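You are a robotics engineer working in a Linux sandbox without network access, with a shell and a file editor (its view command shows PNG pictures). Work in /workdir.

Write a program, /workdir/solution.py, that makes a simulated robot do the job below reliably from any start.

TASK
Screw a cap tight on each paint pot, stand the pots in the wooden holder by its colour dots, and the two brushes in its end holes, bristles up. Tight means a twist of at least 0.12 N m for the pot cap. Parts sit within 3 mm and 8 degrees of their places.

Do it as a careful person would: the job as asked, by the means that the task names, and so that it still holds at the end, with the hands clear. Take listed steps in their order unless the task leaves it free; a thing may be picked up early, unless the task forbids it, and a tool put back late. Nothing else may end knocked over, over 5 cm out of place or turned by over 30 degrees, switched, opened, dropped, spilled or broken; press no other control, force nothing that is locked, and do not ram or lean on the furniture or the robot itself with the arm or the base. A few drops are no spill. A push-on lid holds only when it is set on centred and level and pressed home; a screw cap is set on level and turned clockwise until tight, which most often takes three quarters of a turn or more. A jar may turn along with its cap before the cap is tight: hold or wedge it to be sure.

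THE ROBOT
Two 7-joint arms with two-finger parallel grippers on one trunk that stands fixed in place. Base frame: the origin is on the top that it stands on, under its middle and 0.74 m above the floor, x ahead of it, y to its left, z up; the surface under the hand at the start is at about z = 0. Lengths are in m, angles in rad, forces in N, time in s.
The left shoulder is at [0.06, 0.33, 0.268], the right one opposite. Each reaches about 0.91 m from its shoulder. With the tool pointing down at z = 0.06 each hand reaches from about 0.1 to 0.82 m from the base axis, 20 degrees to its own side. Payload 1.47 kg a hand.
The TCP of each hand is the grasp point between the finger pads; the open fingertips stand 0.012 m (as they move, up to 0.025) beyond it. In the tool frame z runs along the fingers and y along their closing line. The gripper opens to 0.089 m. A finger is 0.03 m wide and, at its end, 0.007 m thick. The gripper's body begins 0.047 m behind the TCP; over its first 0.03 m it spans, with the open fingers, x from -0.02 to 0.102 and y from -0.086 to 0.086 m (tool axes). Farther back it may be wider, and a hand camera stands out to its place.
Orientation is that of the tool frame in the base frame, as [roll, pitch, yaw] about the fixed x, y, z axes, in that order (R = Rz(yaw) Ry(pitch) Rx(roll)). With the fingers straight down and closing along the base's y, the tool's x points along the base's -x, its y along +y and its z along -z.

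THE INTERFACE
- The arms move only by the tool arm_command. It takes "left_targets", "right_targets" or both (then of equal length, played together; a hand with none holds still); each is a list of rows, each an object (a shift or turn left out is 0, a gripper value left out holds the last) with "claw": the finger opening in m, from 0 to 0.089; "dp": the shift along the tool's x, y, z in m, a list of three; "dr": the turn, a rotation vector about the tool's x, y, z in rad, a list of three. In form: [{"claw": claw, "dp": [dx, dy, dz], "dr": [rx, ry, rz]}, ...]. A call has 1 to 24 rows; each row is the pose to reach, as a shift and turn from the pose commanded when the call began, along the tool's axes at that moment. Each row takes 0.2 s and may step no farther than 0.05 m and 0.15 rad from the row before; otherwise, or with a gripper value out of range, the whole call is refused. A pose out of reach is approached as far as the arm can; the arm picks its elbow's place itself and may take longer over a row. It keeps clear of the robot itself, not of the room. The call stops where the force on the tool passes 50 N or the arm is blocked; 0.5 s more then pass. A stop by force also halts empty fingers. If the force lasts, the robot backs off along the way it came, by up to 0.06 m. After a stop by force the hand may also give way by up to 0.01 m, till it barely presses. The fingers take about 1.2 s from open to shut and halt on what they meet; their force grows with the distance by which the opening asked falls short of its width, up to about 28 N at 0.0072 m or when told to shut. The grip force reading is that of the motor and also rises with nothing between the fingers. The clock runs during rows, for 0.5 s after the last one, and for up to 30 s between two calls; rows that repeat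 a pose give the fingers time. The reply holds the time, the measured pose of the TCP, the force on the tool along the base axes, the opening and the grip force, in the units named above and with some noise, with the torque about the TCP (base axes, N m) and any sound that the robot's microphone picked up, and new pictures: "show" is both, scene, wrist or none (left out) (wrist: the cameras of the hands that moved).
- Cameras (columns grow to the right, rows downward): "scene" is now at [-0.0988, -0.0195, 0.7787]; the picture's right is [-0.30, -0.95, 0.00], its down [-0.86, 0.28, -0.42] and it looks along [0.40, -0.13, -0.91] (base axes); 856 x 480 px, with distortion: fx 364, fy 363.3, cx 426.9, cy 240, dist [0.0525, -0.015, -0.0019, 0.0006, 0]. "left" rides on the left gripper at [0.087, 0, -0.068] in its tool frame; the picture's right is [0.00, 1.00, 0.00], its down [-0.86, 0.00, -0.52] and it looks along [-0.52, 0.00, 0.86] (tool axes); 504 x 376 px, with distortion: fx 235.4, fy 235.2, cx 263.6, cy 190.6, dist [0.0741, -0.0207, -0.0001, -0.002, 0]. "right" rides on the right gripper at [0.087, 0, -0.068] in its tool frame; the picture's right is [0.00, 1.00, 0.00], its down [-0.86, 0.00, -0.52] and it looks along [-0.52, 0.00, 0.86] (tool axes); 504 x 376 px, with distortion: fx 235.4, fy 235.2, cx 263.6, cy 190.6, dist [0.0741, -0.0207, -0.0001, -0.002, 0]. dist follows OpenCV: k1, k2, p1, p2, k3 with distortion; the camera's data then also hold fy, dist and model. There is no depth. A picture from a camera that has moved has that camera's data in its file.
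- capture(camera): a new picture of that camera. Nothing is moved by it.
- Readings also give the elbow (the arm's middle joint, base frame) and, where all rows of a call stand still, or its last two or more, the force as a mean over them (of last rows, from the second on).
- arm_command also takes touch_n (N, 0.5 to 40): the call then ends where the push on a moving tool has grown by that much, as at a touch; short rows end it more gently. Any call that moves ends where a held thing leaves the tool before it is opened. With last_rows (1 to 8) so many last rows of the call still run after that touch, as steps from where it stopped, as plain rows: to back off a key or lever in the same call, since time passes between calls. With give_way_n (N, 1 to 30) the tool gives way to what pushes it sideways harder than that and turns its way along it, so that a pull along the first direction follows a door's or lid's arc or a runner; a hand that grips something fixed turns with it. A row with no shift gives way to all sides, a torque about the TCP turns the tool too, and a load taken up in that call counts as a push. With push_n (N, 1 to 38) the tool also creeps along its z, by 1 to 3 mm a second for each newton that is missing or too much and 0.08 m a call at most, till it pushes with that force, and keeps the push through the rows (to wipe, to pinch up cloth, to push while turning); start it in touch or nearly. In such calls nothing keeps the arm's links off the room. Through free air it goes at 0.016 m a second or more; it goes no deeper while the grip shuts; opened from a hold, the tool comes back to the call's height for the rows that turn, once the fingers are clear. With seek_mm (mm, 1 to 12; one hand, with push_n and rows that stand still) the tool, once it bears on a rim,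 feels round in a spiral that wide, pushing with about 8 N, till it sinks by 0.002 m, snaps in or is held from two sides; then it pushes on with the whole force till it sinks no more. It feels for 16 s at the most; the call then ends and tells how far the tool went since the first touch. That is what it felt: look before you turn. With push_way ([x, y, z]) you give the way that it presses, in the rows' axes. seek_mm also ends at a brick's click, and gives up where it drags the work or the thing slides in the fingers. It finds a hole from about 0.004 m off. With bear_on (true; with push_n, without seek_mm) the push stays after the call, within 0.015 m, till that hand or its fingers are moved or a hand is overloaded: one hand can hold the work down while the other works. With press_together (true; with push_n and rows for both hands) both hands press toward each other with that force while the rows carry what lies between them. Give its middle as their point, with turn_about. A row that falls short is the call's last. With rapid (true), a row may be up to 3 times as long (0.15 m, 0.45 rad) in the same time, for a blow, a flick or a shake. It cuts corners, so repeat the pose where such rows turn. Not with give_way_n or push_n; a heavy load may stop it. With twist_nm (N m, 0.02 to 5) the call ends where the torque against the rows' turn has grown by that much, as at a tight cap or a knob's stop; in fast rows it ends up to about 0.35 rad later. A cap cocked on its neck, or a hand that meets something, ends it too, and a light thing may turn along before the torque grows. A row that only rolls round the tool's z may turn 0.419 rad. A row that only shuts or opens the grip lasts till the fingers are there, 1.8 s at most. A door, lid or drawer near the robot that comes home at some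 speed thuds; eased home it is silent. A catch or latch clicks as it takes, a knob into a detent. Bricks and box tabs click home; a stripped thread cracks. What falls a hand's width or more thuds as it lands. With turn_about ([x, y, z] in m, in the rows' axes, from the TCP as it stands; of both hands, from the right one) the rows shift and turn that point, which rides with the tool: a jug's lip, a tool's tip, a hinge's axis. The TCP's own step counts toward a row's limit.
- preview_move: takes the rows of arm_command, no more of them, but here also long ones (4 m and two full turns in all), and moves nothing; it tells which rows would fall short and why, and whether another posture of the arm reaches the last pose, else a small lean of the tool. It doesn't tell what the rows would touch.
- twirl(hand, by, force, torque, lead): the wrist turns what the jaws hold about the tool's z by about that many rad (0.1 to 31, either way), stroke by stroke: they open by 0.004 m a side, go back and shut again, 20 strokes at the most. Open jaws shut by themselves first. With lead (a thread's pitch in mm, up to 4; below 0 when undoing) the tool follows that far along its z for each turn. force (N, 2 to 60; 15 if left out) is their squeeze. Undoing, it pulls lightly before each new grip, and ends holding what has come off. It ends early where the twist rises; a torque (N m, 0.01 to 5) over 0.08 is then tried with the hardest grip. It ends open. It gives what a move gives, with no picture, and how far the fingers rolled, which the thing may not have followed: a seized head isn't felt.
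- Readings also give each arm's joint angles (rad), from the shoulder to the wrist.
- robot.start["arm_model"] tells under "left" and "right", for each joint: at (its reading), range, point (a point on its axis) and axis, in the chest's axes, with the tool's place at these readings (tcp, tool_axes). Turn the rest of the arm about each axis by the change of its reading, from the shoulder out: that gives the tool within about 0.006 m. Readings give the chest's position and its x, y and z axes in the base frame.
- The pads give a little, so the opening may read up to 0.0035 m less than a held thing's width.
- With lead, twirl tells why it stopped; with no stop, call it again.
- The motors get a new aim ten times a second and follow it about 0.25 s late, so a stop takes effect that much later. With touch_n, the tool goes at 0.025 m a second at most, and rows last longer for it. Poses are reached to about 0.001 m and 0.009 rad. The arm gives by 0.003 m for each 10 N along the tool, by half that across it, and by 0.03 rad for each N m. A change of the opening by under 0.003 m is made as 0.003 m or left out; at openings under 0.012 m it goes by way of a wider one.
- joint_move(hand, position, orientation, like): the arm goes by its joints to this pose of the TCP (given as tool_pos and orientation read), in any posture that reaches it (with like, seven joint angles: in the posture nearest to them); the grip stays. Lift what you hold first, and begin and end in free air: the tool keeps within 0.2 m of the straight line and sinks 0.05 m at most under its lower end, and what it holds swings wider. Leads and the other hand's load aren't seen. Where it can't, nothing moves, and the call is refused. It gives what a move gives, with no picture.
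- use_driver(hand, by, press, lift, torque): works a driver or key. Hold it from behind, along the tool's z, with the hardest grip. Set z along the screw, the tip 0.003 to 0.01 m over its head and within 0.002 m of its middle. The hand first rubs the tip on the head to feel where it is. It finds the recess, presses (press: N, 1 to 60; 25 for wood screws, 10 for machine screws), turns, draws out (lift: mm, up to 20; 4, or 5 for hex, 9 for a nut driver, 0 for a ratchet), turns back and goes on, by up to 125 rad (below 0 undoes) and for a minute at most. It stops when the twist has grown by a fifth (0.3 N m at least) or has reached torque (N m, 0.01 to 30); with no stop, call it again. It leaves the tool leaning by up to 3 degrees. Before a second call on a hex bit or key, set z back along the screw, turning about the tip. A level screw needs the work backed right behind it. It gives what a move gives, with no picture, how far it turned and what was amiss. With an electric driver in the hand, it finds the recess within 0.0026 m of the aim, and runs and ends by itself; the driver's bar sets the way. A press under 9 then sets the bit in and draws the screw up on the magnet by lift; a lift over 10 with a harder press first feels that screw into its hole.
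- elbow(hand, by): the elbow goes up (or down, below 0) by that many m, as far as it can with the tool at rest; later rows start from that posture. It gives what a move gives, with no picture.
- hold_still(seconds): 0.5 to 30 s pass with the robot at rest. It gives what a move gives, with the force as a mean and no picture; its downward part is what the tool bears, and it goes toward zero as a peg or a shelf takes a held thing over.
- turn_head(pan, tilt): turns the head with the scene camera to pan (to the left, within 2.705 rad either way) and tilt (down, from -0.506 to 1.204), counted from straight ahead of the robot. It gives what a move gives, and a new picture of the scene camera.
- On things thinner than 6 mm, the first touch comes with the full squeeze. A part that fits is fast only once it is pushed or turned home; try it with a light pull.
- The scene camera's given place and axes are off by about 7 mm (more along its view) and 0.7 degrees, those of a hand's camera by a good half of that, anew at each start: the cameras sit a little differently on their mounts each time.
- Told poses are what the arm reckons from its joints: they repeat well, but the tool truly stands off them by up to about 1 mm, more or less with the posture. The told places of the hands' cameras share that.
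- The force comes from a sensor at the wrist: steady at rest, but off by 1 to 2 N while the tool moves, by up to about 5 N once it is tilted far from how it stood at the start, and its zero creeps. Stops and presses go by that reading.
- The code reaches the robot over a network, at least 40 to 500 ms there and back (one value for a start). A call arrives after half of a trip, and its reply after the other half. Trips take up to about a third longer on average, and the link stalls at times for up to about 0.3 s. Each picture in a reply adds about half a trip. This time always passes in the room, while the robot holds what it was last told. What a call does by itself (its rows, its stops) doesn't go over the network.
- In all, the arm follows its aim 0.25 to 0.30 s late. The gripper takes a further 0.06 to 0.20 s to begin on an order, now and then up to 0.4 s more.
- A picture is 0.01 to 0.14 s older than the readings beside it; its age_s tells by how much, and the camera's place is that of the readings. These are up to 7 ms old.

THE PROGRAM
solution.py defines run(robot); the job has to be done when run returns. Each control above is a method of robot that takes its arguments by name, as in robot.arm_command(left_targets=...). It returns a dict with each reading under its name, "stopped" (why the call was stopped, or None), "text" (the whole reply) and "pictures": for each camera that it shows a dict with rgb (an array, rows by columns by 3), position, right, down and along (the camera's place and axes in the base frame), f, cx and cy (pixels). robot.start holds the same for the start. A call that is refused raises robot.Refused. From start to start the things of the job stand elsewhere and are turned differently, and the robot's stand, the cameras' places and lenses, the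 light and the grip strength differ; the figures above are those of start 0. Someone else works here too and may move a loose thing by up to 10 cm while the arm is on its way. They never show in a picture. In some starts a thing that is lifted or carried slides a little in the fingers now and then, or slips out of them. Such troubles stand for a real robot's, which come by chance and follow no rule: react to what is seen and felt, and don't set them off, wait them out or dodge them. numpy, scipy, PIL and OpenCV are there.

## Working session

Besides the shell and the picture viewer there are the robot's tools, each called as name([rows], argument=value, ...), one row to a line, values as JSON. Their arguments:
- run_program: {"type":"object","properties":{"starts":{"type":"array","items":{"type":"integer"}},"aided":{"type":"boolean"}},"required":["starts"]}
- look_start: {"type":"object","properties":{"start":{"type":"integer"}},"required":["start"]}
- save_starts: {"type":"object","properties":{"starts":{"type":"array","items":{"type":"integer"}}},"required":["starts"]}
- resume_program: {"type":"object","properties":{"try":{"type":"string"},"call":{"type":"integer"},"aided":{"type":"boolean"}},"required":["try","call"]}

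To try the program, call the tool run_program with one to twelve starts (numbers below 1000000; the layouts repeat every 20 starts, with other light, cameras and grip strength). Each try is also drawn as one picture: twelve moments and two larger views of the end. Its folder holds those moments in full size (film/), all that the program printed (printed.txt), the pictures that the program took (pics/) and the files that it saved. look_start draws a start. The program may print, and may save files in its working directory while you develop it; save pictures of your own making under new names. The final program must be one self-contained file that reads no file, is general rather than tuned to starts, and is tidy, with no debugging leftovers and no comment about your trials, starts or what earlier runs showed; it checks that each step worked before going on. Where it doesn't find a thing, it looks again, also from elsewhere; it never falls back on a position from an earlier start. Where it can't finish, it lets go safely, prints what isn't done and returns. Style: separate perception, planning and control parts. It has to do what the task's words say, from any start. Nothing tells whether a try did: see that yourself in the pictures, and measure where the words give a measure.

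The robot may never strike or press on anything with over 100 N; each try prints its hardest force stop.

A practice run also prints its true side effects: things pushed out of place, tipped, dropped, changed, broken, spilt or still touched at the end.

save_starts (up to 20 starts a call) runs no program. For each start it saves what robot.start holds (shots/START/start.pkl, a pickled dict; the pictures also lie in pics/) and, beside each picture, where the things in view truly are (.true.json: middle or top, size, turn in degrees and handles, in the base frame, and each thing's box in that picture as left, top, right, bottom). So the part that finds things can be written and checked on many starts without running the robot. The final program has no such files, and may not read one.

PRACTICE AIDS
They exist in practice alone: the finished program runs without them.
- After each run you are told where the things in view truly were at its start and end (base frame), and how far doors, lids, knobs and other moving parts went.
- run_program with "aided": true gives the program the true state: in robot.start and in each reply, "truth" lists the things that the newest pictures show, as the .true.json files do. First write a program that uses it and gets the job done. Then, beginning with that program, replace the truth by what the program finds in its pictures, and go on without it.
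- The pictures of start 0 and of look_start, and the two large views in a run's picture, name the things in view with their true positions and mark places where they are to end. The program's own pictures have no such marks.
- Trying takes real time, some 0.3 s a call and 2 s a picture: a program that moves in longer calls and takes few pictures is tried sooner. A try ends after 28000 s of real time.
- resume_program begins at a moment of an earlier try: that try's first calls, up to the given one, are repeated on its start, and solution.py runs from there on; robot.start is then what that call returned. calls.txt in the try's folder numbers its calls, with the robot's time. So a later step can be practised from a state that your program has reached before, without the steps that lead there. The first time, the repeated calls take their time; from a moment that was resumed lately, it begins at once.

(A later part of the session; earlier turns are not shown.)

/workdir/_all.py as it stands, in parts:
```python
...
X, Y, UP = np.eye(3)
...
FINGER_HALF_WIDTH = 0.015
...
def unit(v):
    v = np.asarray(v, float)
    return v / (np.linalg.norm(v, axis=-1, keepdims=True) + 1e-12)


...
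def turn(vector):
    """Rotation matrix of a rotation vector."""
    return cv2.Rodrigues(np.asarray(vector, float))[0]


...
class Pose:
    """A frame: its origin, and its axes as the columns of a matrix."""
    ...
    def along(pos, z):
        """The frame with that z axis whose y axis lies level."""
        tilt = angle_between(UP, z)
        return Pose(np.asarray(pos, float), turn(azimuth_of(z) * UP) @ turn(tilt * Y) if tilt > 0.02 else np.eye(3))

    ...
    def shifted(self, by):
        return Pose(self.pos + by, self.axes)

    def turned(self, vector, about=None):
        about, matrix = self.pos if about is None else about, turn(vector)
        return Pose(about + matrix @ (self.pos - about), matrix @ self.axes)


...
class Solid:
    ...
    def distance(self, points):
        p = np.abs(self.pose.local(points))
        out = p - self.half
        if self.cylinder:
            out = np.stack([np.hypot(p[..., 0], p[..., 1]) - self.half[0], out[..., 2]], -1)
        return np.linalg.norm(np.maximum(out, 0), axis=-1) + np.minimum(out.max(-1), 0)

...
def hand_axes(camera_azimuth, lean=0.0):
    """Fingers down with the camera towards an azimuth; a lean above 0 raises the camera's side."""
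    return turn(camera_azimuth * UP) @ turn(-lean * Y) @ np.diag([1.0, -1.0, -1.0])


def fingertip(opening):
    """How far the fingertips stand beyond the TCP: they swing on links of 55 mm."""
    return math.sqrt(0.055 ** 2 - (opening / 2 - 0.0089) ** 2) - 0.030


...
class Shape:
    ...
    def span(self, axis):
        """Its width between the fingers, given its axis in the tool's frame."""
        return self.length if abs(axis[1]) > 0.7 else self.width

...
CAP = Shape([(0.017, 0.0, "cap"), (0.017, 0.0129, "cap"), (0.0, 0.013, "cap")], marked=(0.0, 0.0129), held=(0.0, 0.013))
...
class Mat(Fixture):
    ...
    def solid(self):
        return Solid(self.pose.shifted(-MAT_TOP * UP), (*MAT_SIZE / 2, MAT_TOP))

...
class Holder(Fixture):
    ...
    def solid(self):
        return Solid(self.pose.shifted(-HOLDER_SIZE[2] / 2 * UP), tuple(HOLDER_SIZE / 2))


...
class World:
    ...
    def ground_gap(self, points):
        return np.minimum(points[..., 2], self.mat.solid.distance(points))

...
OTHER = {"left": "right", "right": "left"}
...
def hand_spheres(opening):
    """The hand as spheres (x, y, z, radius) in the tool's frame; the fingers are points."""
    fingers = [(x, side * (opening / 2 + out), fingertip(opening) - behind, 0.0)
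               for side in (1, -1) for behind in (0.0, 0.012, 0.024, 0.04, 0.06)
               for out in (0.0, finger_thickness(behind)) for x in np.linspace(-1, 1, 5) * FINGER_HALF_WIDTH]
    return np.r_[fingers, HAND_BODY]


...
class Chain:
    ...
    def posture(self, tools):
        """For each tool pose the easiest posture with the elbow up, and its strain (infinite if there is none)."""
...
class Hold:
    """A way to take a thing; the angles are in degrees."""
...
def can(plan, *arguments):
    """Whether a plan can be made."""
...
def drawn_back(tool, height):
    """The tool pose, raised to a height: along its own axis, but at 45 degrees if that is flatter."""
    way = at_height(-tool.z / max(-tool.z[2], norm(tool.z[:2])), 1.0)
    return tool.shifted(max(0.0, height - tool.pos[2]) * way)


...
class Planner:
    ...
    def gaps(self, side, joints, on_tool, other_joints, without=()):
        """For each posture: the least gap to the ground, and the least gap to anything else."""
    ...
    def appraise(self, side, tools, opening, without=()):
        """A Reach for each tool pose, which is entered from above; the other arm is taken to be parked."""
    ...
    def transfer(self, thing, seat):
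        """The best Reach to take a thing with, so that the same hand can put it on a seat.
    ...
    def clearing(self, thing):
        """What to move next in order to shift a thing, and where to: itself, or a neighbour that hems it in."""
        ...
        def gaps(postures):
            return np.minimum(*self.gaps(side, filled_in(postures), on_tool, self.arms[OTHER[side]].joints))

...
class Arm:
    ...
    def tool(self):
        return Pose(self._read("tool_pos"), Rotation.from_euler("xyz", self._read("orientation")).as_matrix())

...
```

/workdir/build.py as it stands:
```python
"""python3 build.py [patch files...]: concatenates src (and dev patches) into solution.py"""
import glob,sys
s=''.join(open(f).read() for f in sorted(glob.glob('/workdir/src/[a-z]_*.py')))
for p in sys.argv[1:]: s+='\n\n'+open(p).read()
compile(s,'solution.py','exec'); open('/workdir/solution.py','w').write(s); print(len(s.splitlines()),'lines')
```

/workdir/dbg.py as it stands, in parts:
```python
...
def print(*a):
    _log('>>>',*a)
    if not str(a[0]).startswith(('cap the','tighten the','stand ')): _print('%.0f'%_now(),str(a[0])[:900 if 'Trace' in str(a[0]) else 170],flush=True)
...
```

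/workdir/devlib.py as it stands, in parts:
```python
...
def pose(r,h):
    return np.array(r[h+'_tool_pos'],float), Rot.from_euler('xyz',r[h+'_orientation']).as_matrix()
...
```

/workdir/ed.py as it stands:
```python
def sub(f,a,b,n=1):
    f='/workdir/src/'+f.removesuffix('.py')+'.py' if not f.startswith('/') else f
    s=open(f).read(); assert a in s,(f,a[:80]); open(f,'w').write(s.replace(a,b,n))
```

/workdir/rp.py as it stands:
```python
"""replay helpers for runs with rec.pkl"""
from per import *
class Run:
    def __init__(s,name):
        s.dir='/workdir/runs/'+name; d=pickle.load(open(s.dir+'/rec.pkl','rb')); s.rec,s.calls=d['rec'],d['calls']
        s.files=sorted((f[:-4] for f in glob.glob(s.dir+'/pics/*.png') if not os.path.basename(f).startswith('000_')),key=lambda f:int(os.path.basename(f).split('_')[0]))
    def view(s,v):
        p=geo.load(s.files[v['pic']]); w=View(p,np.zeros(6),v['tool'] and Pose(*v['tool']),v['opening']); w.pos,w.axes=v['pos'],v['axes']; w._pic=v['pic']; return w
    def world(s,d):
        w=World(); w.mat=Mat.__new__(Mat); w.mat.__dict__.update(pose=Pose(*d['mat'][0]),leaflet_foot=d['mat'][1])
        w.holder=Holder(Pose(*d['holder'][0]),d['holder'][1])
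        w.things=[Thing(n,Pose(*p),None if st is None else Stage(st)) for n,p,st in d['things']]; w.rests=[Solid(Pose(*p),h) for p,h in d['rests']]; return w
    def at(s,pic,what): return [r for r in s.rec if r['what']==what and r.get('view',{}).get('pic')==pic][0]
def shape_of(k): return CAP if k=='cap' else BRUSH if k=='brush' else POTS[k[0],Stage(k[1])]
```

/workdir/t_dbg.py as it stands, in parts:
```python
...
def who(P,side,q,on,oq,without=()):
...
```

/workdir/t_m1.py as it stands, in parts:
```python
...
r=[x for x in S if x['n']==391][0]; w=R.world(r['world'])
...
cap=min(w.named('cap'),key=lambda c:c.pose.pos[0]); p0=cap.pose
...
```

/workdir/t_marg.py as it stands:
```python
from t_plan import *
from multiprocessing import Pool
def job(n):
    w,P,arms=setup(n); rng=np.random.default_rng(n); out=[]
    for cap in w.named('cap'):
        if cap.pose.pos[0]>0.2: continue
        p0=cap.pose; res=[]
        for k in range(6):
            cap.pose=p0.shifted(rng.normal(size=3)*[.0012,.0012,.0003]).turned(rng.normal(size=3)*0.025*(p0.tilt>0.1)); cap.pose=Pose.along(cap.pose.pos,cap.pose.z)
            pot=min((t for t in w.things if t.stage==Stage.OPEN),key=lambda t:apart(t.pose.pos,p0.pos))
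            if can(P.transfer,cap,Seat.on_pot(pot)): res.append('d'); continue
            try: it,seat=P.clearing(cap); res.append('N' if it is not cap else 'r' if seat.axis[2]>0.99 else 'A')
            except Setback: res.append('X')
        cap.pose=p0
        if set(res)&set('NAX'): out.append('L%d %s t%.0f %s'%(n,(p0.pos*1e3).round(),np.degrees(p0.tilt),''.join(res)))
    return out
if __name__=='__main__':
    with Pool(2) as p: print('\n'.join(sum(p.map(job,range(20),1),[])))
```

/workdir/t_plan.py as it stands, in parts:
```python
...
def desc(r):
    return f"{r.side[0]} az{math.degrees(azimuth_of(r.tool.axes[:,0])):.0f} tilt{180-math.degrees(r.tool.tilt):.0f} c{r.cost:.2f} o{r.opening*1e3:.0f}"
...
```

```bash
cd /workdir && cat src/i_work.py && ls runs | tail -30 && cat runs/036_start1147/printed.txt | cut -c1-200 | head -40
```

```text
TIGHT_TWIST = 0.25          # N m, twice what the task asks for
# Offsets at which a close fit is tried in turn; x lies towards the camera, the way it judges worst.
NUDGES = 0.0015 * np.array([0 * X, 0 * X, -X, X, Y, -Y])


class Worker:
    """The skills. Each one checks what it did, and raises Setback if that is not as it should be."""

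    def __init__(self, robot):
        self.rig = Rig(robot)
        self.arms = self.rig.arms
        self.world = World()
        self.planner = Planner(robot.start, self.world, self.arms)
        self.calibrated = False
        self.latest = None       # the Reach last made for

    # ----- getting about

    def travel(self, reach, goal=None):
        """Brings an arm to a Reach, or to a goal near it."""
        arm, chain, goal = self.arms[reach.side], self.planner.chains[reach.side], goal or reach.tool
        self.latest = reach
        stops, by_joints = self.planner.route(reach, goal)
        if not by_joints:
            arm.move(*[arm.corrected(pose) for pose in (*chain.poses(filled_in(stops)), goal)])
            return
        poses = chain.poses(stops)
        if arm.aim.pos[2] < poses[0].pos[2] - 0.003:
            arm.move(poses[0])
        for pose, joints in zip(poses[1:], stops[1:]):
            try:
                arm.jump(pose, joints)
            except Refusal:
                arm.move(*chain.poses(filled_in([arm.joints, joints])))
        if goal.pos[2] < arm.aim.pos[2] - 0.003:
            arm.move(goal)

    def park(self, side):
        park = self.planner.parks[side]
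        if norm(self.arms[side].tool.pos - park.tool.pos) > 0.01 or turn_between(self.arms[side].tool, park.tool) > 0.1:
            self.travel(park)

    def employ(self, reach, goal=None):
        """Parks the other arm and brings this one, empty, to a Reach or to a goal near it."""
        self.park(OTHER[reach.side])
        try:
            self.travel(reach, goal)
        except Setback:
            self.park(reach.side)
            self.travel(reach, goal)
        return self.arms[reach.side]

    # ----- looking

    def survey(self):
        """Looks at the whole kit, with the scene camera and from several sides with the hands' cameras."""
        world = self.world
        for side in self.arms:
            self.park(side)
        scene = self.rig.look() if self.calibrated else self._find_kit()
        views = {side: self._tour(side, self._holder_stops(side)) for side in self.arms}
        if not self.calibrated:
            scene, views = self._calibrate(scene, views)
        views = [*views["left"], *views["right"]]
        holder = Holder.find(views, world.mat, world.holder.paints)
        if holder is None or holder.refit(views, 0.002) < 0.35:
            raise Setback("the holder was not found")
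        world.shift_holder(holder.pose)
        world.take_stock(views + [scene])
        for side in self.arms:
            if world.missing():
                views += self._tour(side, self._outer_stops(side))
                world.take_stock(views + [scene])

    def _find_kit(self):
        for gaze in (None, (0.0, 1.1), (-0.5, 1.0), (0.5, 1.0)):
            if gaze:
                self.rig.call("turn_head", pan=gaze[0], tilt=gaze[1])
            scene = self.rig.look()
            mat = Mat.find([scene])
            holder = mat and Holder.find([scene], mat)
            if holder:
                self.world.mat, self.world.holder = mat, holder
                return scene
        raise Setback("the mat with the holder was not found")

    def _holder_stops(self, side):
        low = 0.21 if self.calibrated else 0.15
        stops = ((0.0, 0.13, 0.21, 0.9), (-0.04, 0.0, low, -0.3), (0.0, 0.12, 0.21, -1.6), (0.02, -0.01, low, -2.9))
        return [(at_height(self.world.holder.pose.pos + x * X + OUTWARD[side] * y * Y, z), OUTWARD[side] * azimuth)
                for x, y, z, azimuth in stops]

    def _outer_stops(self, side):
        stops = ((-0.2, 0.08, 0.0), (-0.14, 0.22, 0.0), (0.0, 0.27, 1.6), (-0.02, 0.2, -1.6))
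        return [(at_height(self.world.mat.pose.place(x * X + OUTWARD[side] * y * Y), 0.24), OUTWARD[side] * azimuth)
                for x, y, azimuth in stops]

    def _tour(self, side, stops):
        views = []
        for point, azimuth in stops:
            reach = self.planner.viewpoint(side, point, azimuth)
            if reach:
                views.append(self.employ(reach).look())
        return views

    def _calibrate(self, scene, views):
        """Finds how the three cameras sit on their mounts; returns the pictures corrected for it."""
        world, rough = self.world, self.world.holder
        for side, arm in self.arms.items():
            mount = hand_camera_mount(views[side], world.mat, rough) if len(views[side]) > 2 else None
            if mount is None:
                raise Setback(f"the {side} hand's camera could not be set against the holder")
            arm.mount, views[side] = mount, [view.remounted(mount) for view in views[side]]
        close = [*views["left"], *views["right"]]
        mat, holder = Mat.find(close), Holder.find(close, world.mat)
        if not (mat and holder):
            raise Setback("the mat with the holder was not found")
        world.mat, world.holder = mat, holder
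        self.rig.scene_mount = scene_camera_mount(scene, [mat, holder], rough.pose.pos - holder.pose.pos)
        self.planner.choose_parks()
        self.calibrated = True
        return scene.remounted(self.rig.scene_mount), views

    def check_load(self, arm):
        """Measures anew how a thing sits in the fingers; returns the picture."""
        view, load = arm.look(), arm.load
        load.grip, load.measured = grip_in_view(view, load.thing.shape, load.grip, load.measured), True
        load.thing.pose = view.tool @ load.grip
        return view

    # ----- taking and placing

    def take(self, thing, plan):
        """Shuts a hand on a thing, after a close look; `plan` gives the Reach for the thing as it is known."""
        reach = plan()
        for _ in range(4):
            tips = reach.tool.place(hand_spheres(reach.opening)[:, :3])[:, 2].min()
            rise = max(SAFE_HEIGHT, thing.pose.pos[2] + thing.shape.reach_down(-thing.pose.z) + 0.02) - tips
            arm = self.employ(reach, drawn_back(reach.tool, reach.tool.pos[2] + rise))
            arm.open(reach.opening)
            self.world.track(arm.look(), thing)
            self.planner.engaged = reach.side
            last, reach = reach, plan()
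            self.planner.engaged = None
            if (reach.side == last.side and abs(reach.opening - last.opening) < 0.001
                    and apart(reach.tool.pos, last.tool.pos) < 0.012 and turn_between(reach.tool, last.tool) < 0.3):
                break
        else:
            raise Setback(f"the {thing} does not stay put")
        goal = arm.corrected(reach.tool)
        arm.move(drawn_back(goal, arm.aim.pos[2] - 0.008))
        if not arm.move(goal, step=0.01, touch_n=3.0) and arm.tool.pos[2] > reach.tool.pos[2] + 0.002:
            raise Setback(f"the fingers met something on the way to the {thing}")
        arm.clasp(thing.shape.span(thing.pose.z @ goal.axes))
        return arm, reach

    def lift(self, arm, thing):
        """Lifts what the fingers are shut on, and looks how it hangs."""
        grip, mat = arm.tool.inverse() @ thing.pose, self.world.mat
        origin = Seat(mat, mat.pose.local(thing.foot), axis=tuple(thing.pose.z))
        arm.load = Load(thing, grip.shifted(-grip.pos[1] * Y), origin)
        self.world.things.remove(thing)
        height = arm.aim.pos[2] + 0.04
        arm.move(drawn_back(arm.aim, height) if thing.shape is CAP else raised(arm.aim, height), step=0.02)
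        self.check_load(arm)

    def place(self, arm, seat):
        """Puts the thing in a hand on a seat and lets go of it."""
        thing = arm.load.thing
        for nudge in NUDGES if seat.depth else NUDGES[:2]:
            self.bring_over(arm, seat)
            if self.lower(arm, seat, turn(azimuth_of(arm.tool.axes[:, 0]) * UP) @ nudge):
                break
        else:
            if seat.host is not self.world.holder or not self.feel_in(arm, seat):
                raise Setback(f"the {thing} does not go home")
        thing.pose = seat.pose_for(thing.shape)
        self.world.things.append(thing)
        self.let_go(arm, arm.load.width + 0.012)

    def seated_tool(self, arm, seat):
        """The tool pose at which the thing in the hand is on the seat."""
        held, target = arm.tool @ arm.load.grip, seat.pose_for(arm.load.thing.shape)
        return arm.tool.turned(swing(held.z, target.z), held.pos).shifted(target.pos - held.pos)

    def bring_over(self, arm, seat):
        """Brings the thing in a hand just over a seat's rim, by pictures that show both."""
        load, on_mat = arm.load, seat.host is self.world.mat
        for looks in range(8):
            goal = self.seated_tool(arm, seat).shifted((seat.depth + 0.004) * UP)
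            off, too_high = apart(goal.pos, arm.tool.pos), arm.tool.pos[2] - goal.pos[2]
            if off > 0.015 or turn_between(goal, arm.tool) > 0.12 or too_high > 0.04:
                self.travel(*self.planner.delivery(arm.side, seat))
            elif looks and (on_mat or (off < 0.002 and abs(too_high) < 0.003)):
                return
            elif looks:
                way = [arm.corrected(pose) for pose in (raised(goal, arm.tool.pos[2] - 0.008), goal)]
                if not arm.move(*way, step=0.005, touch_n=5.0):
                    raise Setback(f"the {load.thing} met something over its place")
            view = self.check_load(arm)
            if seat.host is self.world.holder:
                self.world.track_holder(view, seat.foot, [load.thing.solid])
            elif not on_mat:
                self.world.track(view, seat.host, [load.thing.solid])
        raise Setback(f"the {load.thing} could not be lined up")

    def lower(self, arm, seat, nudge):
        """Lowers the thing until it bears, and tells whether it is home; if not, raises it again."""
        goal = self.seated_tool(arm, seat).shifted(nudge)
        way = [arm.corrected(goal.shifted(height * UP)) for height in (seat.depth + 0.003, -0.006)]
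        push = 8.0 if seat.host is self.world.holder else 4.0        # a pot's chamfer needs a push to guide it in
        touched = not arm.move(*way, step=0.003 if seat.depth else 0.004, touch_n=push)
        if touched and arm.tool.pos[2] < goal.pos[2] + (0.003 if isinstance(seat.host, Thing) else 0.005):
            return True
        arm.move(arm.corrected(raised(arm.tool, goal.pos[2] + seat.depth + 0.004)))
        return False

    def feel_in(self, arm, seat):
        """Finds a hole in the holder by touch, and tells whether the thing is home."""
        self.bring_over(arm, seat)
        goal = self.seated_tool(arm, seat)
        if not arm.move(arm.corrected(goal), step=0.003, touch_n=2.0):
            arm.feel_down()
        return arm.tool.pos[2] < goal.pos[2] + 0.005

    def let_go(self, arm, opening):
        """Opens the fingers and draws them back."""
        arm.open(opening)
        back = arm.aim.shifted(-0.03 * arm.aim.z)
        arm.move(back, back.shifted(0.02 * UP), step=0.02)

    def carry(self, thing, seat):
        arm, _ = self.take(thing, partial(self.planner.transfer, thing, seat))
        self.lift(arm, thing)
        self.place(arm, seat)

    def set_aside(self, thing):
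        self.carry(*self.planner.clearing(thing))

    def move_thing(self, thing, seat):
        """Takes a thing to a seat; by way of free places on the mat if no hand can do it in one go."""
        for _ in range(6):
            blockers = self.world.in_the_way(thing, seat)
            if not blockers and can(self.planner.transfer, thing, seat):
                return self.carry(thing, seat)
            self.set_aside(blockers[0] if blockers else thing)
        raise Setback(f"there is no way to bring the {thing} to its place")

    # ----- screwing

    def screw_tight(self, pot):
        """Runs a pot's cap down where the pot stands, then tightens it while the other hand holds the pot."""
        arm = self.run_down(pot)
        self.lift(arm, pot)
        turner = self.planner.vise(arm.side, pot, arm.load.grip)
        self.travel(turner)
        pot.pose = arm.tool @ arm.load.grip
        helper = self.arms[OTHER[arm.side]]
        helper.open(VISE_OPENING)
        self.travel(self.planner.steadying(helper.side, pot.foot, 0.11))
        self.check_load(arm)
        if pot.pose.tilt > 0.1 or apart(pot.pose.pos, arm.tool.pos) > 0.005:
            raise Setback(f"the {pot} hangs askew in the fingers")
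        standoff = helper.aim
        try:
            hold = helper.corrected(self.planner.steadying(helper.side, pot.foot, 0.0).tool)
            helper.move(hold.shifted(-0.05 * hold.z), step=0.02)
            if not helper.move(hold, step=0.01, touch_n=4.0):
                raise Setback(f"the second hand met something on the way to the {pot}")
            self.tighten(pot, arm, helper, turner.sweep)
        finally:
            helper.open(VISE_OPENING)
            helper.move(standoff)
        self.park(helper.side)
        self.place(arm, arm.load.origin)

    @staticmethod
    def stroke(start, sweep, step):
        """Poses that turn the hand clockwise and follow the thread."""
        return [start.turned(-angle * UP).shifted(-angle * THREAD_LEAD * UP)
                for angle in np.linspace(0, sweep, math.ceil(sweep / step) + 1)]

    def run_down(self, pot):
        """Turns a cap, stroke by stroke, until it is seen to be most of the way down; returns the arm that holds it."""
        turned = 0.0
        while turned < 2.5 * math.tau:
            arm, reach = self.take(pot, partial(self.planner.screwing, pot))
            start, top = arm.aim, arm.tool.pos[2]
            pressing = start.shifted(-0.004 * UP)        # this keeps the pot from turning along
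            arm.follow(self.stroke(pressing, reach.sweep, 0.14), twist_nm=TIGHT_TWIST)
            arm.move(Pose(start.pos - (top - arm.tool.pos[2]) * UP, arm.aim.axes))
            if pot.stage >= Stage.NEARLY_DOWN:
                pot.restage(Stage.SCREWED)
                return arm
            self.let_go(arm, reach.opening)
            turned += reach.sweep
        raise Setback(f"the cap of the {pot} does not go down its thread")

    def tighten(self, pot, arm, helper, longest):
        """The helper takes the pot's body; the cap is turned in small steps until both wrists feel the twist."""
        def twists():
            return np.array([arm.twist_about(pot.pose.pos), -helper.twist_about(pot.pose.pos)])

        start, rest = arm.aim, twists()
        helper.clasp(POTS[pot.name, Stage.OPEN].width)
        for _ in range(50):
            twist, left = min(twists() - rest), longest - turn_between(start, arm.aim)
            if twist >= TIGHT_TWIST:
                return
            if left < 0.1:
                self.take_again(arm, start)
            else:
                arm.follow(self.stroke(arm.aim, min(0.06 + 0.9 * (TIGHT_TWIST - max(twist, 0.0)), left), 0.06)[1:])
        raise Setback(f"the cap of the {pot} does not come tight")

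    @staticmethod
    def take_again(arm, start):
        """Lets go of the cap while the other hand holds the pot, turns back, and takes the cap again."""
        load = arm.load
        arm.open(VISE_OPENING)
        try:
            arm.move(Pose(arm.aim.pos, start.axes))
        finally:
            arm.clasp(CAP.width)
            arm.load = load

    # ----- after a setback

    def recover(self):
        """Notes what was tried in vain, puts down what a hand still holds, and gets both hands clear."""
        self.planner.engaged = None
        if self.latest:
            self.planner.failed.append(self.latest)
        for arm in sorted(self.arms.values(), key=lambda arm: arm.load is not None):
            if arm.load:
                self.unload(arm)
            self.withdraw(arm)

    def unload(self, arm):
        """Puts a thing down where it was taken, or else on a free place; at worst it is lowered until it touches."""
        shape = arm.load.thing.shape
        seats = [arm.load.origin, *self.planner.free_seats(shape, X if shape is BRUSH else UP)]
        for seat in seats:
            if arm.loaded:
                with suppress(Setback):
                    self.place(arm, seat)
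        for seat in seats if arm.loaded else ():
            with suppress(Setback):
                self.travel(*self.planner.delivery(arm.side, replace(seat, foot=seat.foot + 0.03 * UP)))
                break
        held, arm.load = arm.load and arm.opening > 0.004, None
        if held:
            with suppress(Setback):
                arm.move(Pose(at_height(arm.aim.pos, 0.0), arm.aim.axes), step=0.005, touch_n=3.0)

    def withdraw(self, arm):
        """Parks an empty hand; where no path is found or the arm balks, it first edges away."""
        if arm.shut:
            arm.open(arm.opening + 0.008)
        park = self.planner.parks[arm.side]
        for way in (-arm.tool.z, UP, unit(park.tool.pos - arm.tool.pos), UP):
            if arm.tool.pos[2] > 0.12:
                with suppress(Setback):
                    return self.park(arm.side)
            with suppress(Setback):
                arm.move(arm.aim.shifted(0.05 * way), step=0.01, touch_n=5.0)
        arm.jump(park.tool, park.joints)
032_start314
032_start316
032_start317
032_start318
032_start319
033_start402
033_start404
033_start405
033_start409
033_start413
033_start416
034_start424
034_start427
034_start429
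034_start431
034_start433
034_start438
035_start427
036_start1000
036_start1021
036_start1042
036_start1063
036_start1084
036_start1105
036_start1126
036_start1147
036_start1168
036_start1189
036_start1210
036_start1231
cap the yellow pot
tighten the yellow pot
cap the orange pot
tighten the orange pot
cap the red pot
setback while trying to cap the red pot: there is no way to move the cap
cap the red pot
setback while trying to cap the red pot: there is no way to move the cap
cap the red pot
setback while trying to cap the red pot: there is no way to move the cap
cap the red pot
setback while trying to cap the red pot: there is no way to move the cap
cap the red pot
tighten the red pot
cap the pink pot
tighten the pink pot
cap the blue pot
tighten the blue pot
cap the brown pot
tighten the brown pot
stand the yellow pot in the holder
stand the orange pot in the holder
stand the red pot in the holder
stand the pink pot in the holder
stand the blue pot in the holder
stand the brown pot in the holder
stand a brush in the first end hole
stand a brush in the second end hole
all done
```

```bash
cd /workdir && python3 build.py && cat t_plan.py | head -60 && time python3 t_m1.py 2>&1 | cut -c1-220
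```

```text
2259 lines
from per import *
class FA:
    def __init__(s,q,tool): s.joints=q; s.tool=tool; s.opening=0.05; s.load=None
    hang=Arm.hang
def setup(n):
    st=pickle.load(open(f'shots/{n}/start.pkl','rb')); T=TRUTH[n]
    b=[x for x in T if 'brush' in x['name']]; H=np.mean([x['centre'] for x in b],0)-[0.001,0,0]
    w=World(); w.mat=Mat(level_pose(H[0]+0.105,H[1],MAT_TOP),0.064); w.holder=Holder(level_pose(H[0],H[1],HOLDER_TOP),list(PAINTS))
    pots=sorted([x for x in T if x['name']=='paint pot'],key=lambda x:-x['centre'][1])
    for p,x in zip(['orange','brown','pink','yellow','blue','red'],pots): w.things.append(Thing(p,level_pose(*x['centre']),Stage.OPEN))
    for x in T:
        if 'cap' in x['name']:
            t=math.radians(x['tilt']); c=np.array(x['centre'])
            if t>0:
                e=H[0]-0.16; d=(0.009/math.sin(t)); c=np.array([e,c[1],0.009])+(0.017-d)*np.array([math.cos(t),0,math.sin(t)])+0.0065*np.array([-math.sin(t),0,math.cos(t)])
            else: c[2]=0.0065+0.009*(c[2]>0.01)
            w.things.append(Thing('cap',Pose.along(c,np.array([-math.sin(t),0,math.cos(t)]))))
        if 'brush' in x['name']:
            w.things.append(Thing('brush',Pose.along(np.array([*x['centre'][:2],0.0246]),X)))
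            w.rests+=[Solid(level_pose(x['centre'][0]-0.071+a,x['centre'][1],0.013),(0.004,0.014,0.013)) for a in (0.012,0.095)]
    arms={s:FA(np.zeros(7),None) for s in OUTWARD}; P=Planner(st,w,arms)
    for s in arms: arms[s].joints=P.parks[s].joints; arms[s].tool=P.parks[s].tool
    return w,P,arms
def desc(r):
    return f"{r.side[0]} az{math.degrees(azimuth_of(r.tool.axes[:,0])):.0f} tilt{180-math.degrees(r.tool.tilt):.0f} c{r.cost:.2f} o{r.opening*1e3:.0f}"
def goto(P,arms,r,rise,low):
    a=arms[r.side]; g=drawn_back(r.tool,r.tool.pos[2]+rise) if not a.load else r.tool.shifted(rise*UP)
    try: q,bj=P.route(r,g); h='J'*bj+'h%.2f'%P.chains[r.side].poses(q)[-1].pos[2]+'V'*(len(q)-2)
    except Setback:
        h='NOPATH'; from t_dbg import who; ch=P.chains[r.side]; on=np.r_[hand_spheres(a.opening),load_spheres(a.load.thing.shape,a.load.grip)] if a.load else hand_spheres(a.opening)
        s,e=ch.solve([drawn_back(a.tool,0.14),drawn_back(g,0.14)],[a.joints,r.joints])[0]
        for q in np.linspace(s,e,7): print('NO      ',q,ch.forward(q[None])[0][0]*1e3,who(P,r.side,q,on,arms[OTHER[r.side]].joints))
    a.joints=P.chains[r.side].solve([g],[r.joints])[0][0]; a.tool=g; return h
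def home(P,arms):
    for s in arms: arms[s].joints=P.parks[s].joints; arms[s].tool=P.parks[s].tool; arms[s].load=None
def xfer(w,P,arms,th,seat,relay=True):
    home(P,arms); t=time.time(); pre=f"  {th} {th.pose.pos[:2]*1e3} t{math.degrees(th.pose.tilt):.0f}"
    try: r=P.transfer(th,seat)
    except Setback:
        print(pre,'NO DIRECT'); fs=P.relay(th)
        if not relay or th.name=='brush': return
        xfer(w,P,arms,th,fs,False); return xfer(w,P,arms,th,seat,False)
    h1=goto(P,arms,r,0.06,0.17); arms[r.side].tool=drawn_back(r.tool,r.tool.pos[2]+0.04) if th.name=='cap' else r.tool.shifted(0.04*UP); grip=r.tool.inverse()@th.pose; w.things.remove(th); a=arms[r.side]; a.load=Load(th,grip,r); a.opening=a.load.width
    pl,_=P.delivery(r.side,seat); h2=goto(P,arms,pl,seat.depth+0.022,0.17*(th.name=='brush'))
    th.pose=seat.pose_for(th.shape); w.things.append(th)
    print(pre,desc(r),h1,'g',grip.pos*1e3,'->',desc(pl),h2,pl.joints if th.name=='brush' else '','%.1fs'%(time.time()-t))
if __name__=='__main__':
  np.set_printoptions(precision=1)
  for n in map(int,sys.argv[1:]):
    w,P,arms=setup(n); print('layout',n)
    for paint in PAINTS:
        pot=w.named(paint)[0]; caps=w.named('cap'); pots=[o for o in w.things if o.stage==Stage.OPEN]
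        D=np.array([[norm(c.pose.pos-o.pose.pos) for c in caps] for o in pots]); cap=caps[dict(zip(*linear_sum_assignment(D**2)))[pots.index(pot)]]
        xfer(w,P,arms,cap,Seat.on_pot(pot)); w.things.remove(cap); pot.restage(Stage.CAPPED); home(P,arms)
        r=P.screwing(pot); h=goto(P,arms,r,0.04,0.17); pot.restage(Stage.SCREWED); grip=r.tool.inverse()@pot.pose
        w.things.remove(pot); arms[r.side].load=Load(pot,grip,r); v=P.vise(r.side,pot,grip); h2=goto(P,arms,v,0,0); foot=v.tool.place(grip.pos)-pot.shape.length/2*UP
        sr=P.steadying(OTHER[r.side],foot,0.11); h3=goto(P,arms,sr,0,0.17); w.things.append(pot)
        print('     screw',desc(r),'sweep %.1f'%r.sweep,h,'vise',desc(v),'%.1f'%v.sweep,h2,desc(sr),sr.joints,h3)
    for paint,s in zip(PAINTS,SOCKETS): xfer(w,P,arms,w.named(paint)[0],Seat.in_holder(w.holder,s))
    for b,hh in zip(sorted(w.named('brush'),key=lambda b:-b.pose.pos[1]),END_HOLES): xfer(w,P,arms,b,Seat.in_holder(w.holder,hh))
shift 0
   0 80 w1.8 l az-172 tilt66 c2.88 o43 gr 3.1 col/-69:2 cap/-4:8 holder/-3:13 [-14.    0.   21.4]
   0 70 w1.8 l az-163 tilt56 cinf o43 gr 2.8 col/-69:-2 col/-69:19 cap/-10:22 [-14.    0.   21.4]
   1 75 w1.8 l az-167 tilt61 cinf o43 gr 2.9 col/-69:-0 cap/-4:15 col/-69:21 [-14.    0.   21.4]
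   1 85 w1.1 l az179 tilt67 cinf o43 gr 1.5 holder/-4:-4 col/-64:-1 cap/-4:2 [-11.    0.   21.4]
shift 0.001
   0 80 w1.8 l az-172 tilt66 c2.98 o43 gr 3.1 col/-69:1 cap/-4:8 holder/-3:13 [-14.   -0.   21.4]
   0 70 w1.8 l az-163 tilt56 cinf o43 gr 2.8 col/-69:-3 col/-69:18 cap/-10:22 [-14.    0.   21.4]
   1 75 w1.8 l az-167 tilt61 cinf o43 gr 2.9 col/-69:-1 cap/-4:15 col/-69:20 [-14.   -0.   21.4]
   1 85 w1.1 l az179 tilt67 cinf o43 gr 1.5 holder/-4:-3 col/-64:-2 cap/-4:2 [-11.    0.   21.4]
shift 0.002
   0 80 w1.8 l az-172 tilt66 cinf o43 gr 3.1 col/-69:0 cap/-4:8 holder/-3:14 [-14.    0.   21.4]
   0 70 w1.8 l az-163 tilt56 cinf o43 gr 2.8 col/-69:-4 col/-69:17 cap/-10:21 [-14.    0.   21.4]
   1 75 w1.8 l az-167 tilt61 cinf o43 gr 2.9 col/-69:-2 cap/-4:15 col/-69:19 [-14.    0.   21.4]
   1 85 w1.1 l az179 tilt67 cinf o43 gr 1.5 col/-64:-3 holder/-4:-3 cap/-4:1 [-11.    0.   21.4]
shift 0.003
   0 80 w1.8 l az-172 tilt66 cinf o43 gr 3.1 col/-69:-1 cap/-4:7 holder/-3:14 [-14.    0.   21.4]
   0 70 w1.8 l az-163 tilt56 cinf o43 gr 2.8 col/-69:-5 col/-69:16 cap/-10:21 [-14.    0.   21.4]
   1 75 w1.8 l az-167 tilt61 cinf o43 gr 2.9 col/-69:-3 cap/-10:14 col/-69:18 [-14.    0.   21.4]
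   1 85 w1.1 l az179 tilt67 cinf o43 gr 1.5 col/-64:-4 holder/-4:-2 cap/-4:1 [-11.    0.   21.4]
real	0m2.027s
user	0m2.100s
sys	0m0.087s
```

View /workdir/shots/7/pics/000_scene.png

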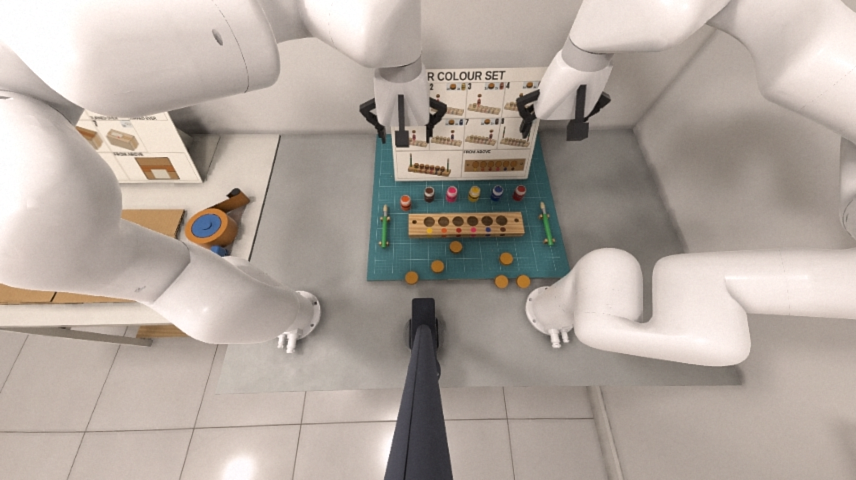

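```bash
cd /workdir && cat > t_m4.py <<'EOF'
from t_m1 import *
shape=CAP
def allgrasps(thing,hold,step,limit):
    fixed=[w.holder.solid,*w.rests]
    frame = Pose.along(thing.pose.pos + (shape.held.mean() + hold.along) * thing.pose.z, thing.pose.z)
    hand = hand_axes(0.0, math.radians(hold.lean)) @ turn(math.radians(hold.roll) * UP)
    width = shape.span(hand[2]); tip = fingertip(width)
    contacts = np.array([(x, 0.0, tip - depth) for x in (0.0, 0.008, -0.008, 0.011, -0.011, 0.014, -0.014) for depth in (0.003, 0.0015)])
    tips = np.array([(x, side * (width / 2 + out), tip) for side in (1, -1) for out in (0.0, 0.013) for x in np.linspace(-1, 1, 7) * FINGER_HALF_WIDTH])
    band = contacts[:, None] + np.arange(*(shape.held - shape.held.mean()), 0.0005)[:, None] * hand[2]
    on_pad = 0.0005 * np.sum((band[..., 2] < tip) & (np.abs(band[..., 0]) < 0.0135), 1)
    for az in range(0,360,step):
        axes = frame.axes @ turn(math.radians(az) * UP) @ hand
        if axes[2, 2] > -math.cos(math.radians(limit)) or abs(axes[2, 1]) > 0.55: continue
        origins = frame.pos - contacts @ axes.T
        points = origins[:, None] + tips @ axes.T
        gap = np.min([w.ground_gap(points)] + [solid.distance(points) for solid in fixed], (0, 2))
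        if abs(hold.lean)<90: gap = np.minimum(gap, ((points - thing.foot) @ thing.pose.z).min(1))
        for i in np.flatnonzero((gap>0.0015)&(on_pad>0.004)): yield hold,az,contacts[i]-[0,0,tip],on_pad[i],Pose(origins[i],axes)
print(cap.pose.pos*1e3,cap.pose.z, [(t.name,(t.pose.pos*1e3).round()) for t in w.things if t.name=='cap'])
G=[g for l in range(-60,125,5) for g in allgrasps(cap,Hold(l),5,80)]
print(len(G))
for side in arms:
    ch=P.chains[side]; op=CAP.width+0.009; T=[g[-1] for g in G]; q,c=ch.posture(T)
    gr,gap=P.gaps(side,q,hand_spheres(op),P.parks[OTHER[side]].joints,[cap])
    A=P.appraise(side,T,op,[cap])
    for _,i in sorted([(-gap[i],i) for i in range(len(G)) if np.isfinite(c[i]) and gr[i]>0.001])[:14]:
        print(side,G[i][0].lean,G[i][1],G[i][2]*1e3,'pad %.1f'%(G[i][3]*1e3),desc(A[i]),'z',T[i].z,'gr %.1f'%(gr[i]*1e3),who(P,side,q[i],hand_spheres(op),P.parks[OTHER[side]].joints,[cap]))
EOF
time python3 t_m4.py | cut -c1-220
```

```text
[ 136.23 -270.4    11.97] [-0.35  0.04  0.93] [('cap', array([ 200., -233.,   16.])), ('cap', array([239., -94.,  15.])), ('cap', array([ 136., -270.,   12.])), ('cap', array([181., -40.,  15.]))]
4310
left 80 50 [-14.    0.   -1.5] pad 5.5 l az-170 tilt67 c2.83 o43 z [-0.61 -0.69 -0.39] gr 3.1 col/-69:5 cap/-4:10 holder/-3:14
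left 80 50 [-14.   0.  -3.] pad 5.5 l az-170 tilt67 c2.93 o43 z [-0.61 -0.69 -0.39] gr 2.5 col/-69:4 cap/-4:9 holder/-3:14
left 80 45 [-14.    0.   -1.5] pad 5.5 l az-172 tilt66 c2.75 o43 z [-0.66 -0.63 -0.41] gr 3.7 col/-69:3 cap/-4:10 holder/-3:13
left 75 50 [-14.    0.   -1.5] pad 5.5 l az-165 tilt62 c2.75 o43 z [-0.57 -0.68 -0.46] gr 3.1 col/-69:3 cap/-4:17 col/-69:24
left 80 45 [-14.   0.  -3.] pad 5.5 l az-172 tilt66 c2.88 o43 z [-0.66 -0.63 -0.41] gr 3.1 col/-69:2 cap/-4:8 holder/-3:13
left 75 50 [-14.   0.  -3.] pad 5.5 l az-165 tilt62 c2.87 o43 z [-0.57 -0.68 -0.46] gr 2.4 col/-69:2 cap/-4:16 col/-69:23
left 70 55 [-14.    0.   -1.5] pad 5.5 l az-158 tilt59 c2.88 o43 z [-0.47 -0.72 -0.51] gr 2.5 col/-119:2 col/-119:20 cap/-21:24
left 80 40 [-14.    0.   -1.5] pad 5.5 l az-173 tilt64 c2.75 o43 z [-0.71 -0.56 -0.43] gr 4.3 col/-69:2 cap/-4:10 holder/-4:14
left 75 45 [-14.    0.   -1.5] pad 5.5 l az-167 tilt61 c2.73 o43 z [-0.62 -0.62 -0.48] gr 3.7 col/-69:1 cap/-4:16 col/-69:22
left 70 50 [-14.    0.   -1.5] pad 5.5 l az-161 tilt58 c2.71 o43 z [-0.52 -0.67 -0.53] gr 3.1 col/-69:1 col/-69:22 cap/-10:23
left 80 35 [-11.    0.   -1.5] pad 9.0 l az-175 tilt63 cinf o43 z [-0.75 -0.48 -0.45] gr 2.4 col/-64:1 cap/-4:9 holder/-4:9
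left 85 35 [-14.   0.  -3.] pad 5.5 l az-180 tilt68 cinf o43 z [-0.79 -0.49 -0.37] gr 2.1 col/-64:0 holder/-4:1 cap/-4:3
left 85 35 [-14.    0.   -1.5] pad 5.5 l az-180 tilt68 cinf o43 z [-0.79 -0.49 -0.37] gr 2.6 holder/-4:0 col/-64:2 cap/-4:4
left 80 40 [-14.   0.  -3.] pad 5.5 l az-173 tilt64 cinf o43 z [-0.71 -0.56 -0.43] gr 3.7 col/-69:0 cap/-4:9 holder/-3:13
right 80 55 [-14.    0.   -1.5] pad 5.5 r az-169 tilt69 c2.21 o43 z [-0.55 -0.75 -0.36] gr 1.3 cap/-21:12 holder/-3:17 cap/-3:18
right 80 50 [-14.    0.   -1.5] pad 5.5 r az-170 tilt67 c2.26 o43 z [-0.61 -0.69 -0.39] gr 3.1 cap/-4:10 holder/-3:14 cap/-3:26
right 75 55 [-14.    0.   -1.5] pad 5.5 r az-163 tilt64 c2.21 o43 z [-0.51 -0.74 -0.44] gr 2.5 cap/-4:18 holder/-3:31 cap/-3:32
right 80 50 [-14.   0.  -3.] pad 5.5 r az-170 tilt67 c2.36 o43 z [-0.61 -0.69 -0.39] gr 2.5 cap/-4:9 holder/-3:14 cap/-3:26
right 80 45 [-14.    0.   -1.5] pad 5.5 r az-172 tilt66 c2.40 o43 z [-0.66 -0.63 -0.41] gr 3.7 cap/-4:10 holder/-3:13 cap/-3:35
right 75 50 [-14.    0.   -1.5] pad 5.5 r az-165 tilt62 c2.27 o43 z [-0.57 -0.68 -0.46] gr 3.1 cap/-4:17 holder/-3:29 cap/-3:38
right 80 45 [-14.   0.  -3.] pad 5.5 r az-172 tilt66 c2.52 o43 z [-0.66 -0.63 -0.41] gr 3.1 cap/-4:8 holder/-3:13 cap/-3:35
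right 75 50 [-14.   0.  -3.] pad 5.5 r az-165 tilt62 c2.38 o43 z [-0.57 -0.68 -0.46] gr 2.4 cap/-4:16 holder/-3:29 cap/-3:38
right 70 55 [-14.    0.   -1.5] pad 5.5 r az-158 tilt59 c2.26 o43 z [-0.47 -0.72 -0.51] gr 2.5 cap/-21:24 cap/-3:45 holder/-4:46
right 80 40 [-14.    0.   -1.5] pad 5.5 r az-173 tilt64 c2.57 o43 z [-0.71 -0.56 -0.43] gr 4.3 cap/-4:10 holder/-4:14 cap/-3:46
right 75 45 [-14.    0.   -1.5] pad 5.5 r az-167 tilt61 c2.45 o43 z [-0.62 -0.62 -0.48] gr 3.7 cap/-4:16 holder/-4:28 cap/-3:46
right 70 50 [-14.    0.   -1.5] pad 5.5 r az-161 tilt58 c2.32 o43 z [-0.52 -0.67 -0.53] gr 3.1 cap/-10:23 holder/-4:42 cap/-3:51
right 80 35 [-11.    0.   -1.5] pad 9.0 r az-175 tilt63 cinf o43 z [-0.75 -0.48 -0.45] gr 2.4 cap/-4:9 holder/-4:9 cap/-3:55
right 85 35 [-14.   0.  -3.] pad 5.5 r az-180 tilt68 cinf o43 z [-0.79 -0.49 -0.37] gr 2.1 holder/-4:1 cap/-4:3 pink pot/-1:42
real	0m12.200s
user	0m11.980s
sys	0m0.398s
```

```bash
cd /workdir && cat > tidy2.py <<'EOF'
from ed import sub
sub('g_plan','''    roll: float = 0.0        # of the hand about itself: at a right angle, the fingers take the thing by its ends
''','''    roll: float = 0.0        # of the hand about itself: at a right angle, the fingers take the thing by its ends
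    step: int = 15           # between the sides from which it is tried
''')
sub('g_plan','''            [Hold(lean) for lean in (65, 75, 85, 90, 100, 110, 120, 135)],
''','''            [Hold(lean, step=5) for lean in (65, 70, 75, 80, 85)] + [Hold(lean) for lean in (90, 100, 110, 120, 135)],
''')
sub('g_plan','range(0, 360, 15)):\n            axes = frame.axes','range(0, 360, hold.step)):\n            axes = frame.axes')
sub('f_chain','(0.075, 0.075, 0.05)','(0.074, 0.074, 0.05)')
EOF
python3 tidy2.py && python3 build.py && cat > t_m5.py <<'EOF'
from t_m1 import *
import time
rng=np.random.default_rng(0)
for d in (0,0.001,0.002,0.003,0.004,0.005):
    res=[]
    for k in range(3):
        q=p0.shifted(d*unit(np.array([-0.076,-0.06,0]))).turned(rng.normal(size=3)*0.03*(k>0)); cap.pose=Pose.along(q.pos,q.z)
        t=time.time()
        try:
            it,seat=P.clearing(cap); r=P.transfer(it,seat)
            g=drawn_back(r.tool,r.tool.pos[2]+0.06)
            res.append(('N' if it is not cap else 'r' if seat.axis[2]>0.99 else 'A')+' '+desc(r)+(' route' if can(P.route,r,g) else ' NOROUTE')+' %.0fs'%(time.time()-t))
        except Setback: res.append('X %.0fs'%(time.time()-t))
    print(d,res)
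EOF
time python3 t_m5.py
```

```text
2260 lines
0 ['r l az-161 tilt58 c6.92 o43 route 5s', 'r l az-160 tilt57 c6.95 o43 route 5s', 'r l az-158 tilt57 c6.36 o52 route 5s']
0.001 ['r l az-161 tilt58 c7.02 o43 route 5s', 'A r az177 tilt67 c6.28 o43 route 5s', 'r l az-169 tilt62 c7.38 o43 route 4s']
0.002 ['A r az-172 tilt66 c5.96 o52 route 6s', 'A r az-165 tilt65 c5.64 o52 route 7s', 'r l az-162 tilt63 c7.44 o43 route 5s']
0.003 ['A r az-163 tilt64 c6.05 o43 route 6s', 'X 93s', 'A r az-168 tilt66 c5.96 o52 route 6s']
0.004 ['A r az-163 tilt64 c6.14 o43 route 5s', 'A r az-163 tilt64 c5.71 o52 route 6s', 'A r az-164 tilt67 c5.94 o52 route 7s']
0.005 ['X 99s', 'A r az-163 tilt66 c5.80 o43 route 7s', 'X 106s']
real	6m21.090s
user	6m15.851s
sys	0m3.626s
```

```bash
cd /workdir && (python3 t_plan.py 0 3 15 | sed 's/ [0-9.]*s$//' > o1.txt; diff o1.txt o2.txt | cut -c1-200 | head -20; python3 lint.py; time timeout 500 python3 t_marg.py)
```

```text
undefined []
unused []
attrs? []
long []

real	3m7.926s
user	5m43.196s
sys	0m0.610s
```

```bash
cd /workdir && rm -rf src_bak11 && cp -r src src_bak11 && python3 build.py dbg.py && cat dbg.py | head -70
```

```text
2357 lines
# ---- dev patch
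import time as _t, traceback as _tb, pickle as _pk
np.set_printoptions(precision=1,suppress=True,linewidth=200)
_S={'rig':None,'truth':None,'n':0,'depth':0,'pic':-1,'rec':[],'calls':[]}
def _now(): return _S['rig'].reading['time'] if _S['rig'] else 0
_F=[]
def _log(*a):
    if not _F: _F.append(open('log.txt','w'))
    _print('%6.1f #%d'%(_now(),_S['n']),'  '*_S['depth'],*a,flush=True,file=_F[0])
import builtins as _b
_print=_b.print
def print(*a):
    _log('>>>',*a)
    if not str(a[0]).startswith(('cap the','tighten the','stand ')): _print('%.0f'%_now(),str(a[0])[:900 if 'Trace' in str(a[0]) else 170],flush=True)
_call=Rig.call
def _c(self,control,**k):
    _S['rig']=self; r=_call(self,control,**k); _S['n']+=1
    if control in('capture','turn_head'): _S['pic']+=1
    if r.get('truth'): _S['truth']=r['truth']
    _S['calls'].append((control,_S['pic'],{x:y for x,y in r.items() if x not in('pictures','text') and (x!='truth' or control=='capture')}))
    if r.get('stopped') and 'changed by as' not in r['stopped']: _log('stop',control,r['stopped'][:150])
    if 'out of reach' in r['text']: _log('TEXT',r['text'][:400].replace('\n',' | '))
    for l in r['text'].split('\n'):
        if any(w in l for w in('sound','heard','thud','crack','click')): _log('SOUND',l[:150])
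    return r
Rig.call=_c
def _err(th,pose=None):
    pose=pose or th.pose
    if not _S['truth']: return ''
    key={'cap':'cap','brush':'brush'}.get(th.name,'paint pot'); c=pose.pos
    if th.name in PAINTS: c=pose.pos+(0.02195-th.shape.length/2)*pose.z
    T=[x for x in _S['truth'] if key in x['name']]
    if not T: return 'no truth'
    x=min(T,key=lambda x:norm(np.array(x['centre'])-c)); s='err %s tilt %s'%((c-np.array(x['centre']))*1e3,x.get('tilt'))
    C=[y for y in _S['truth'] if 'cap' in y['name'] and norm(np.subtract(y['centre'],x['centre']))<0.03]
    return s+(' capz %.0f'%(1e3*norm(np.subtract(C[0]['centre'],x['centre']))) if th.stage and C else '')
def _th(t): return '%s%s %s t%.0f %s'%(t,'' if t.stage is None else int(t.stage),t.pose.pos*1e3,np.degrees(t.pose.tilt),_err(t))
def _rd(r): return f"{r.side[0]} {r.tool.pos*1e3} az{math.degrees(azimuth_of(r.tool.axes[:,0])):.0f} tilt{180-math.degrees(r.tool.tilt):.0f} c{r.cost:.2f} o{r.opening*1e3:.0f} q{r.joints}"
def _wrap(cls,name,before=None,after=None):
    f=getattr(cls,name)
    def g(self,*a,**k):
        if before: _log(name,before(self,*a,**k))
        _S['depth']+=bool(before)
        try: r=f(self,*a,**k)
        finally: _S['depth']-=bool(before)
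        if after: _log(name+':',after(self,r,*a,**k))
        return r
    setattr(cls,name,g)
def _P(p): return (p.pos,p.axes)
def _V(v): return dict(pic=v._pic,pos=v.pos,axes=v.axes,tool=v.tool and _P(v.tool),opening=v.opening)
def _T(t): return (t.name,_P(t.pose),t.stage and int(t.stage)) if t.stage!=0 else (t.name,_P(t.pose),0)
def _W(w): return dict(mat=(_P(w.mat.pose),w.mat.leaflet_foot),holder=(_P(w.holder.pose),w.holder.paints),things=[_T(t) for t in w.things],rests=[(_P(s.pose),s.half) for s in w.rests])
_vi=View.__init__
def _vinit(self,*a,**k): _vi(self,*a,**k); self._pic=_S['pic']
View.__init__=_vinit
def _record(cls,name,f):
    o=getattr(cls,name)
    def g(self,*a): _S['rec'].append(dict(what=name,n=_S['n'],truth=_S['truth'],**f(self,*a))); return o(self,*a)
    setattr(cls,name,g)
_record(World,'track',lambda w,v,it,sc=():dict(view=_V(v),world=_W(w),item=w.things.index(it) if isinstance(it,Thing) else None,screens=[(_P(s.pose),s.half) for s in sc]))
_record(World,'track_holder',lambda w,v,spot,sc:dict(view=_V(v),world=_W(w),spot=spot,screens=[(_P(s.pose),s.half) for s in sc]))
_record(World,'take_stock',lambda w,vs:dict(views=[_V(v) for v in vs],world=_W(w)))
_giv=grip_in_view
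def grip_in_view(view,shape,grip,measured):
    _S['rec'].append(dict(what='grip',n=_S['n'],truth=_S['truth'],view=_V(view),grip=_P(grip),measured=measured,shape='cap' if shape is CAP else 'brush' if shape is BRUSH else [(k[0],int(k[1])) for k,s in POTS.items() if s is shape][0]))
    g=_giv(view,shape,grip,measured)
    if norm(g.pos-grip.pos)>0.002 or angle_between(g.z,grip.z)>0.07: _log('SLID',(g.pos-grip.pos)*1e3,'%.0f deg'%np.degrees(angle_between(g.z,grip.z)))
    if g is grip and not measured: _log('UNSEEN')
    return g
def _stock(w,r,*a): return 'holder %s %.1f\n'%(w.holder.pose.pos*1e3,np.degrees(azimuth_of(w.holder.pose.axes[:,0])))+'\n'.join('         '+_th(t) for t in w.things)
```

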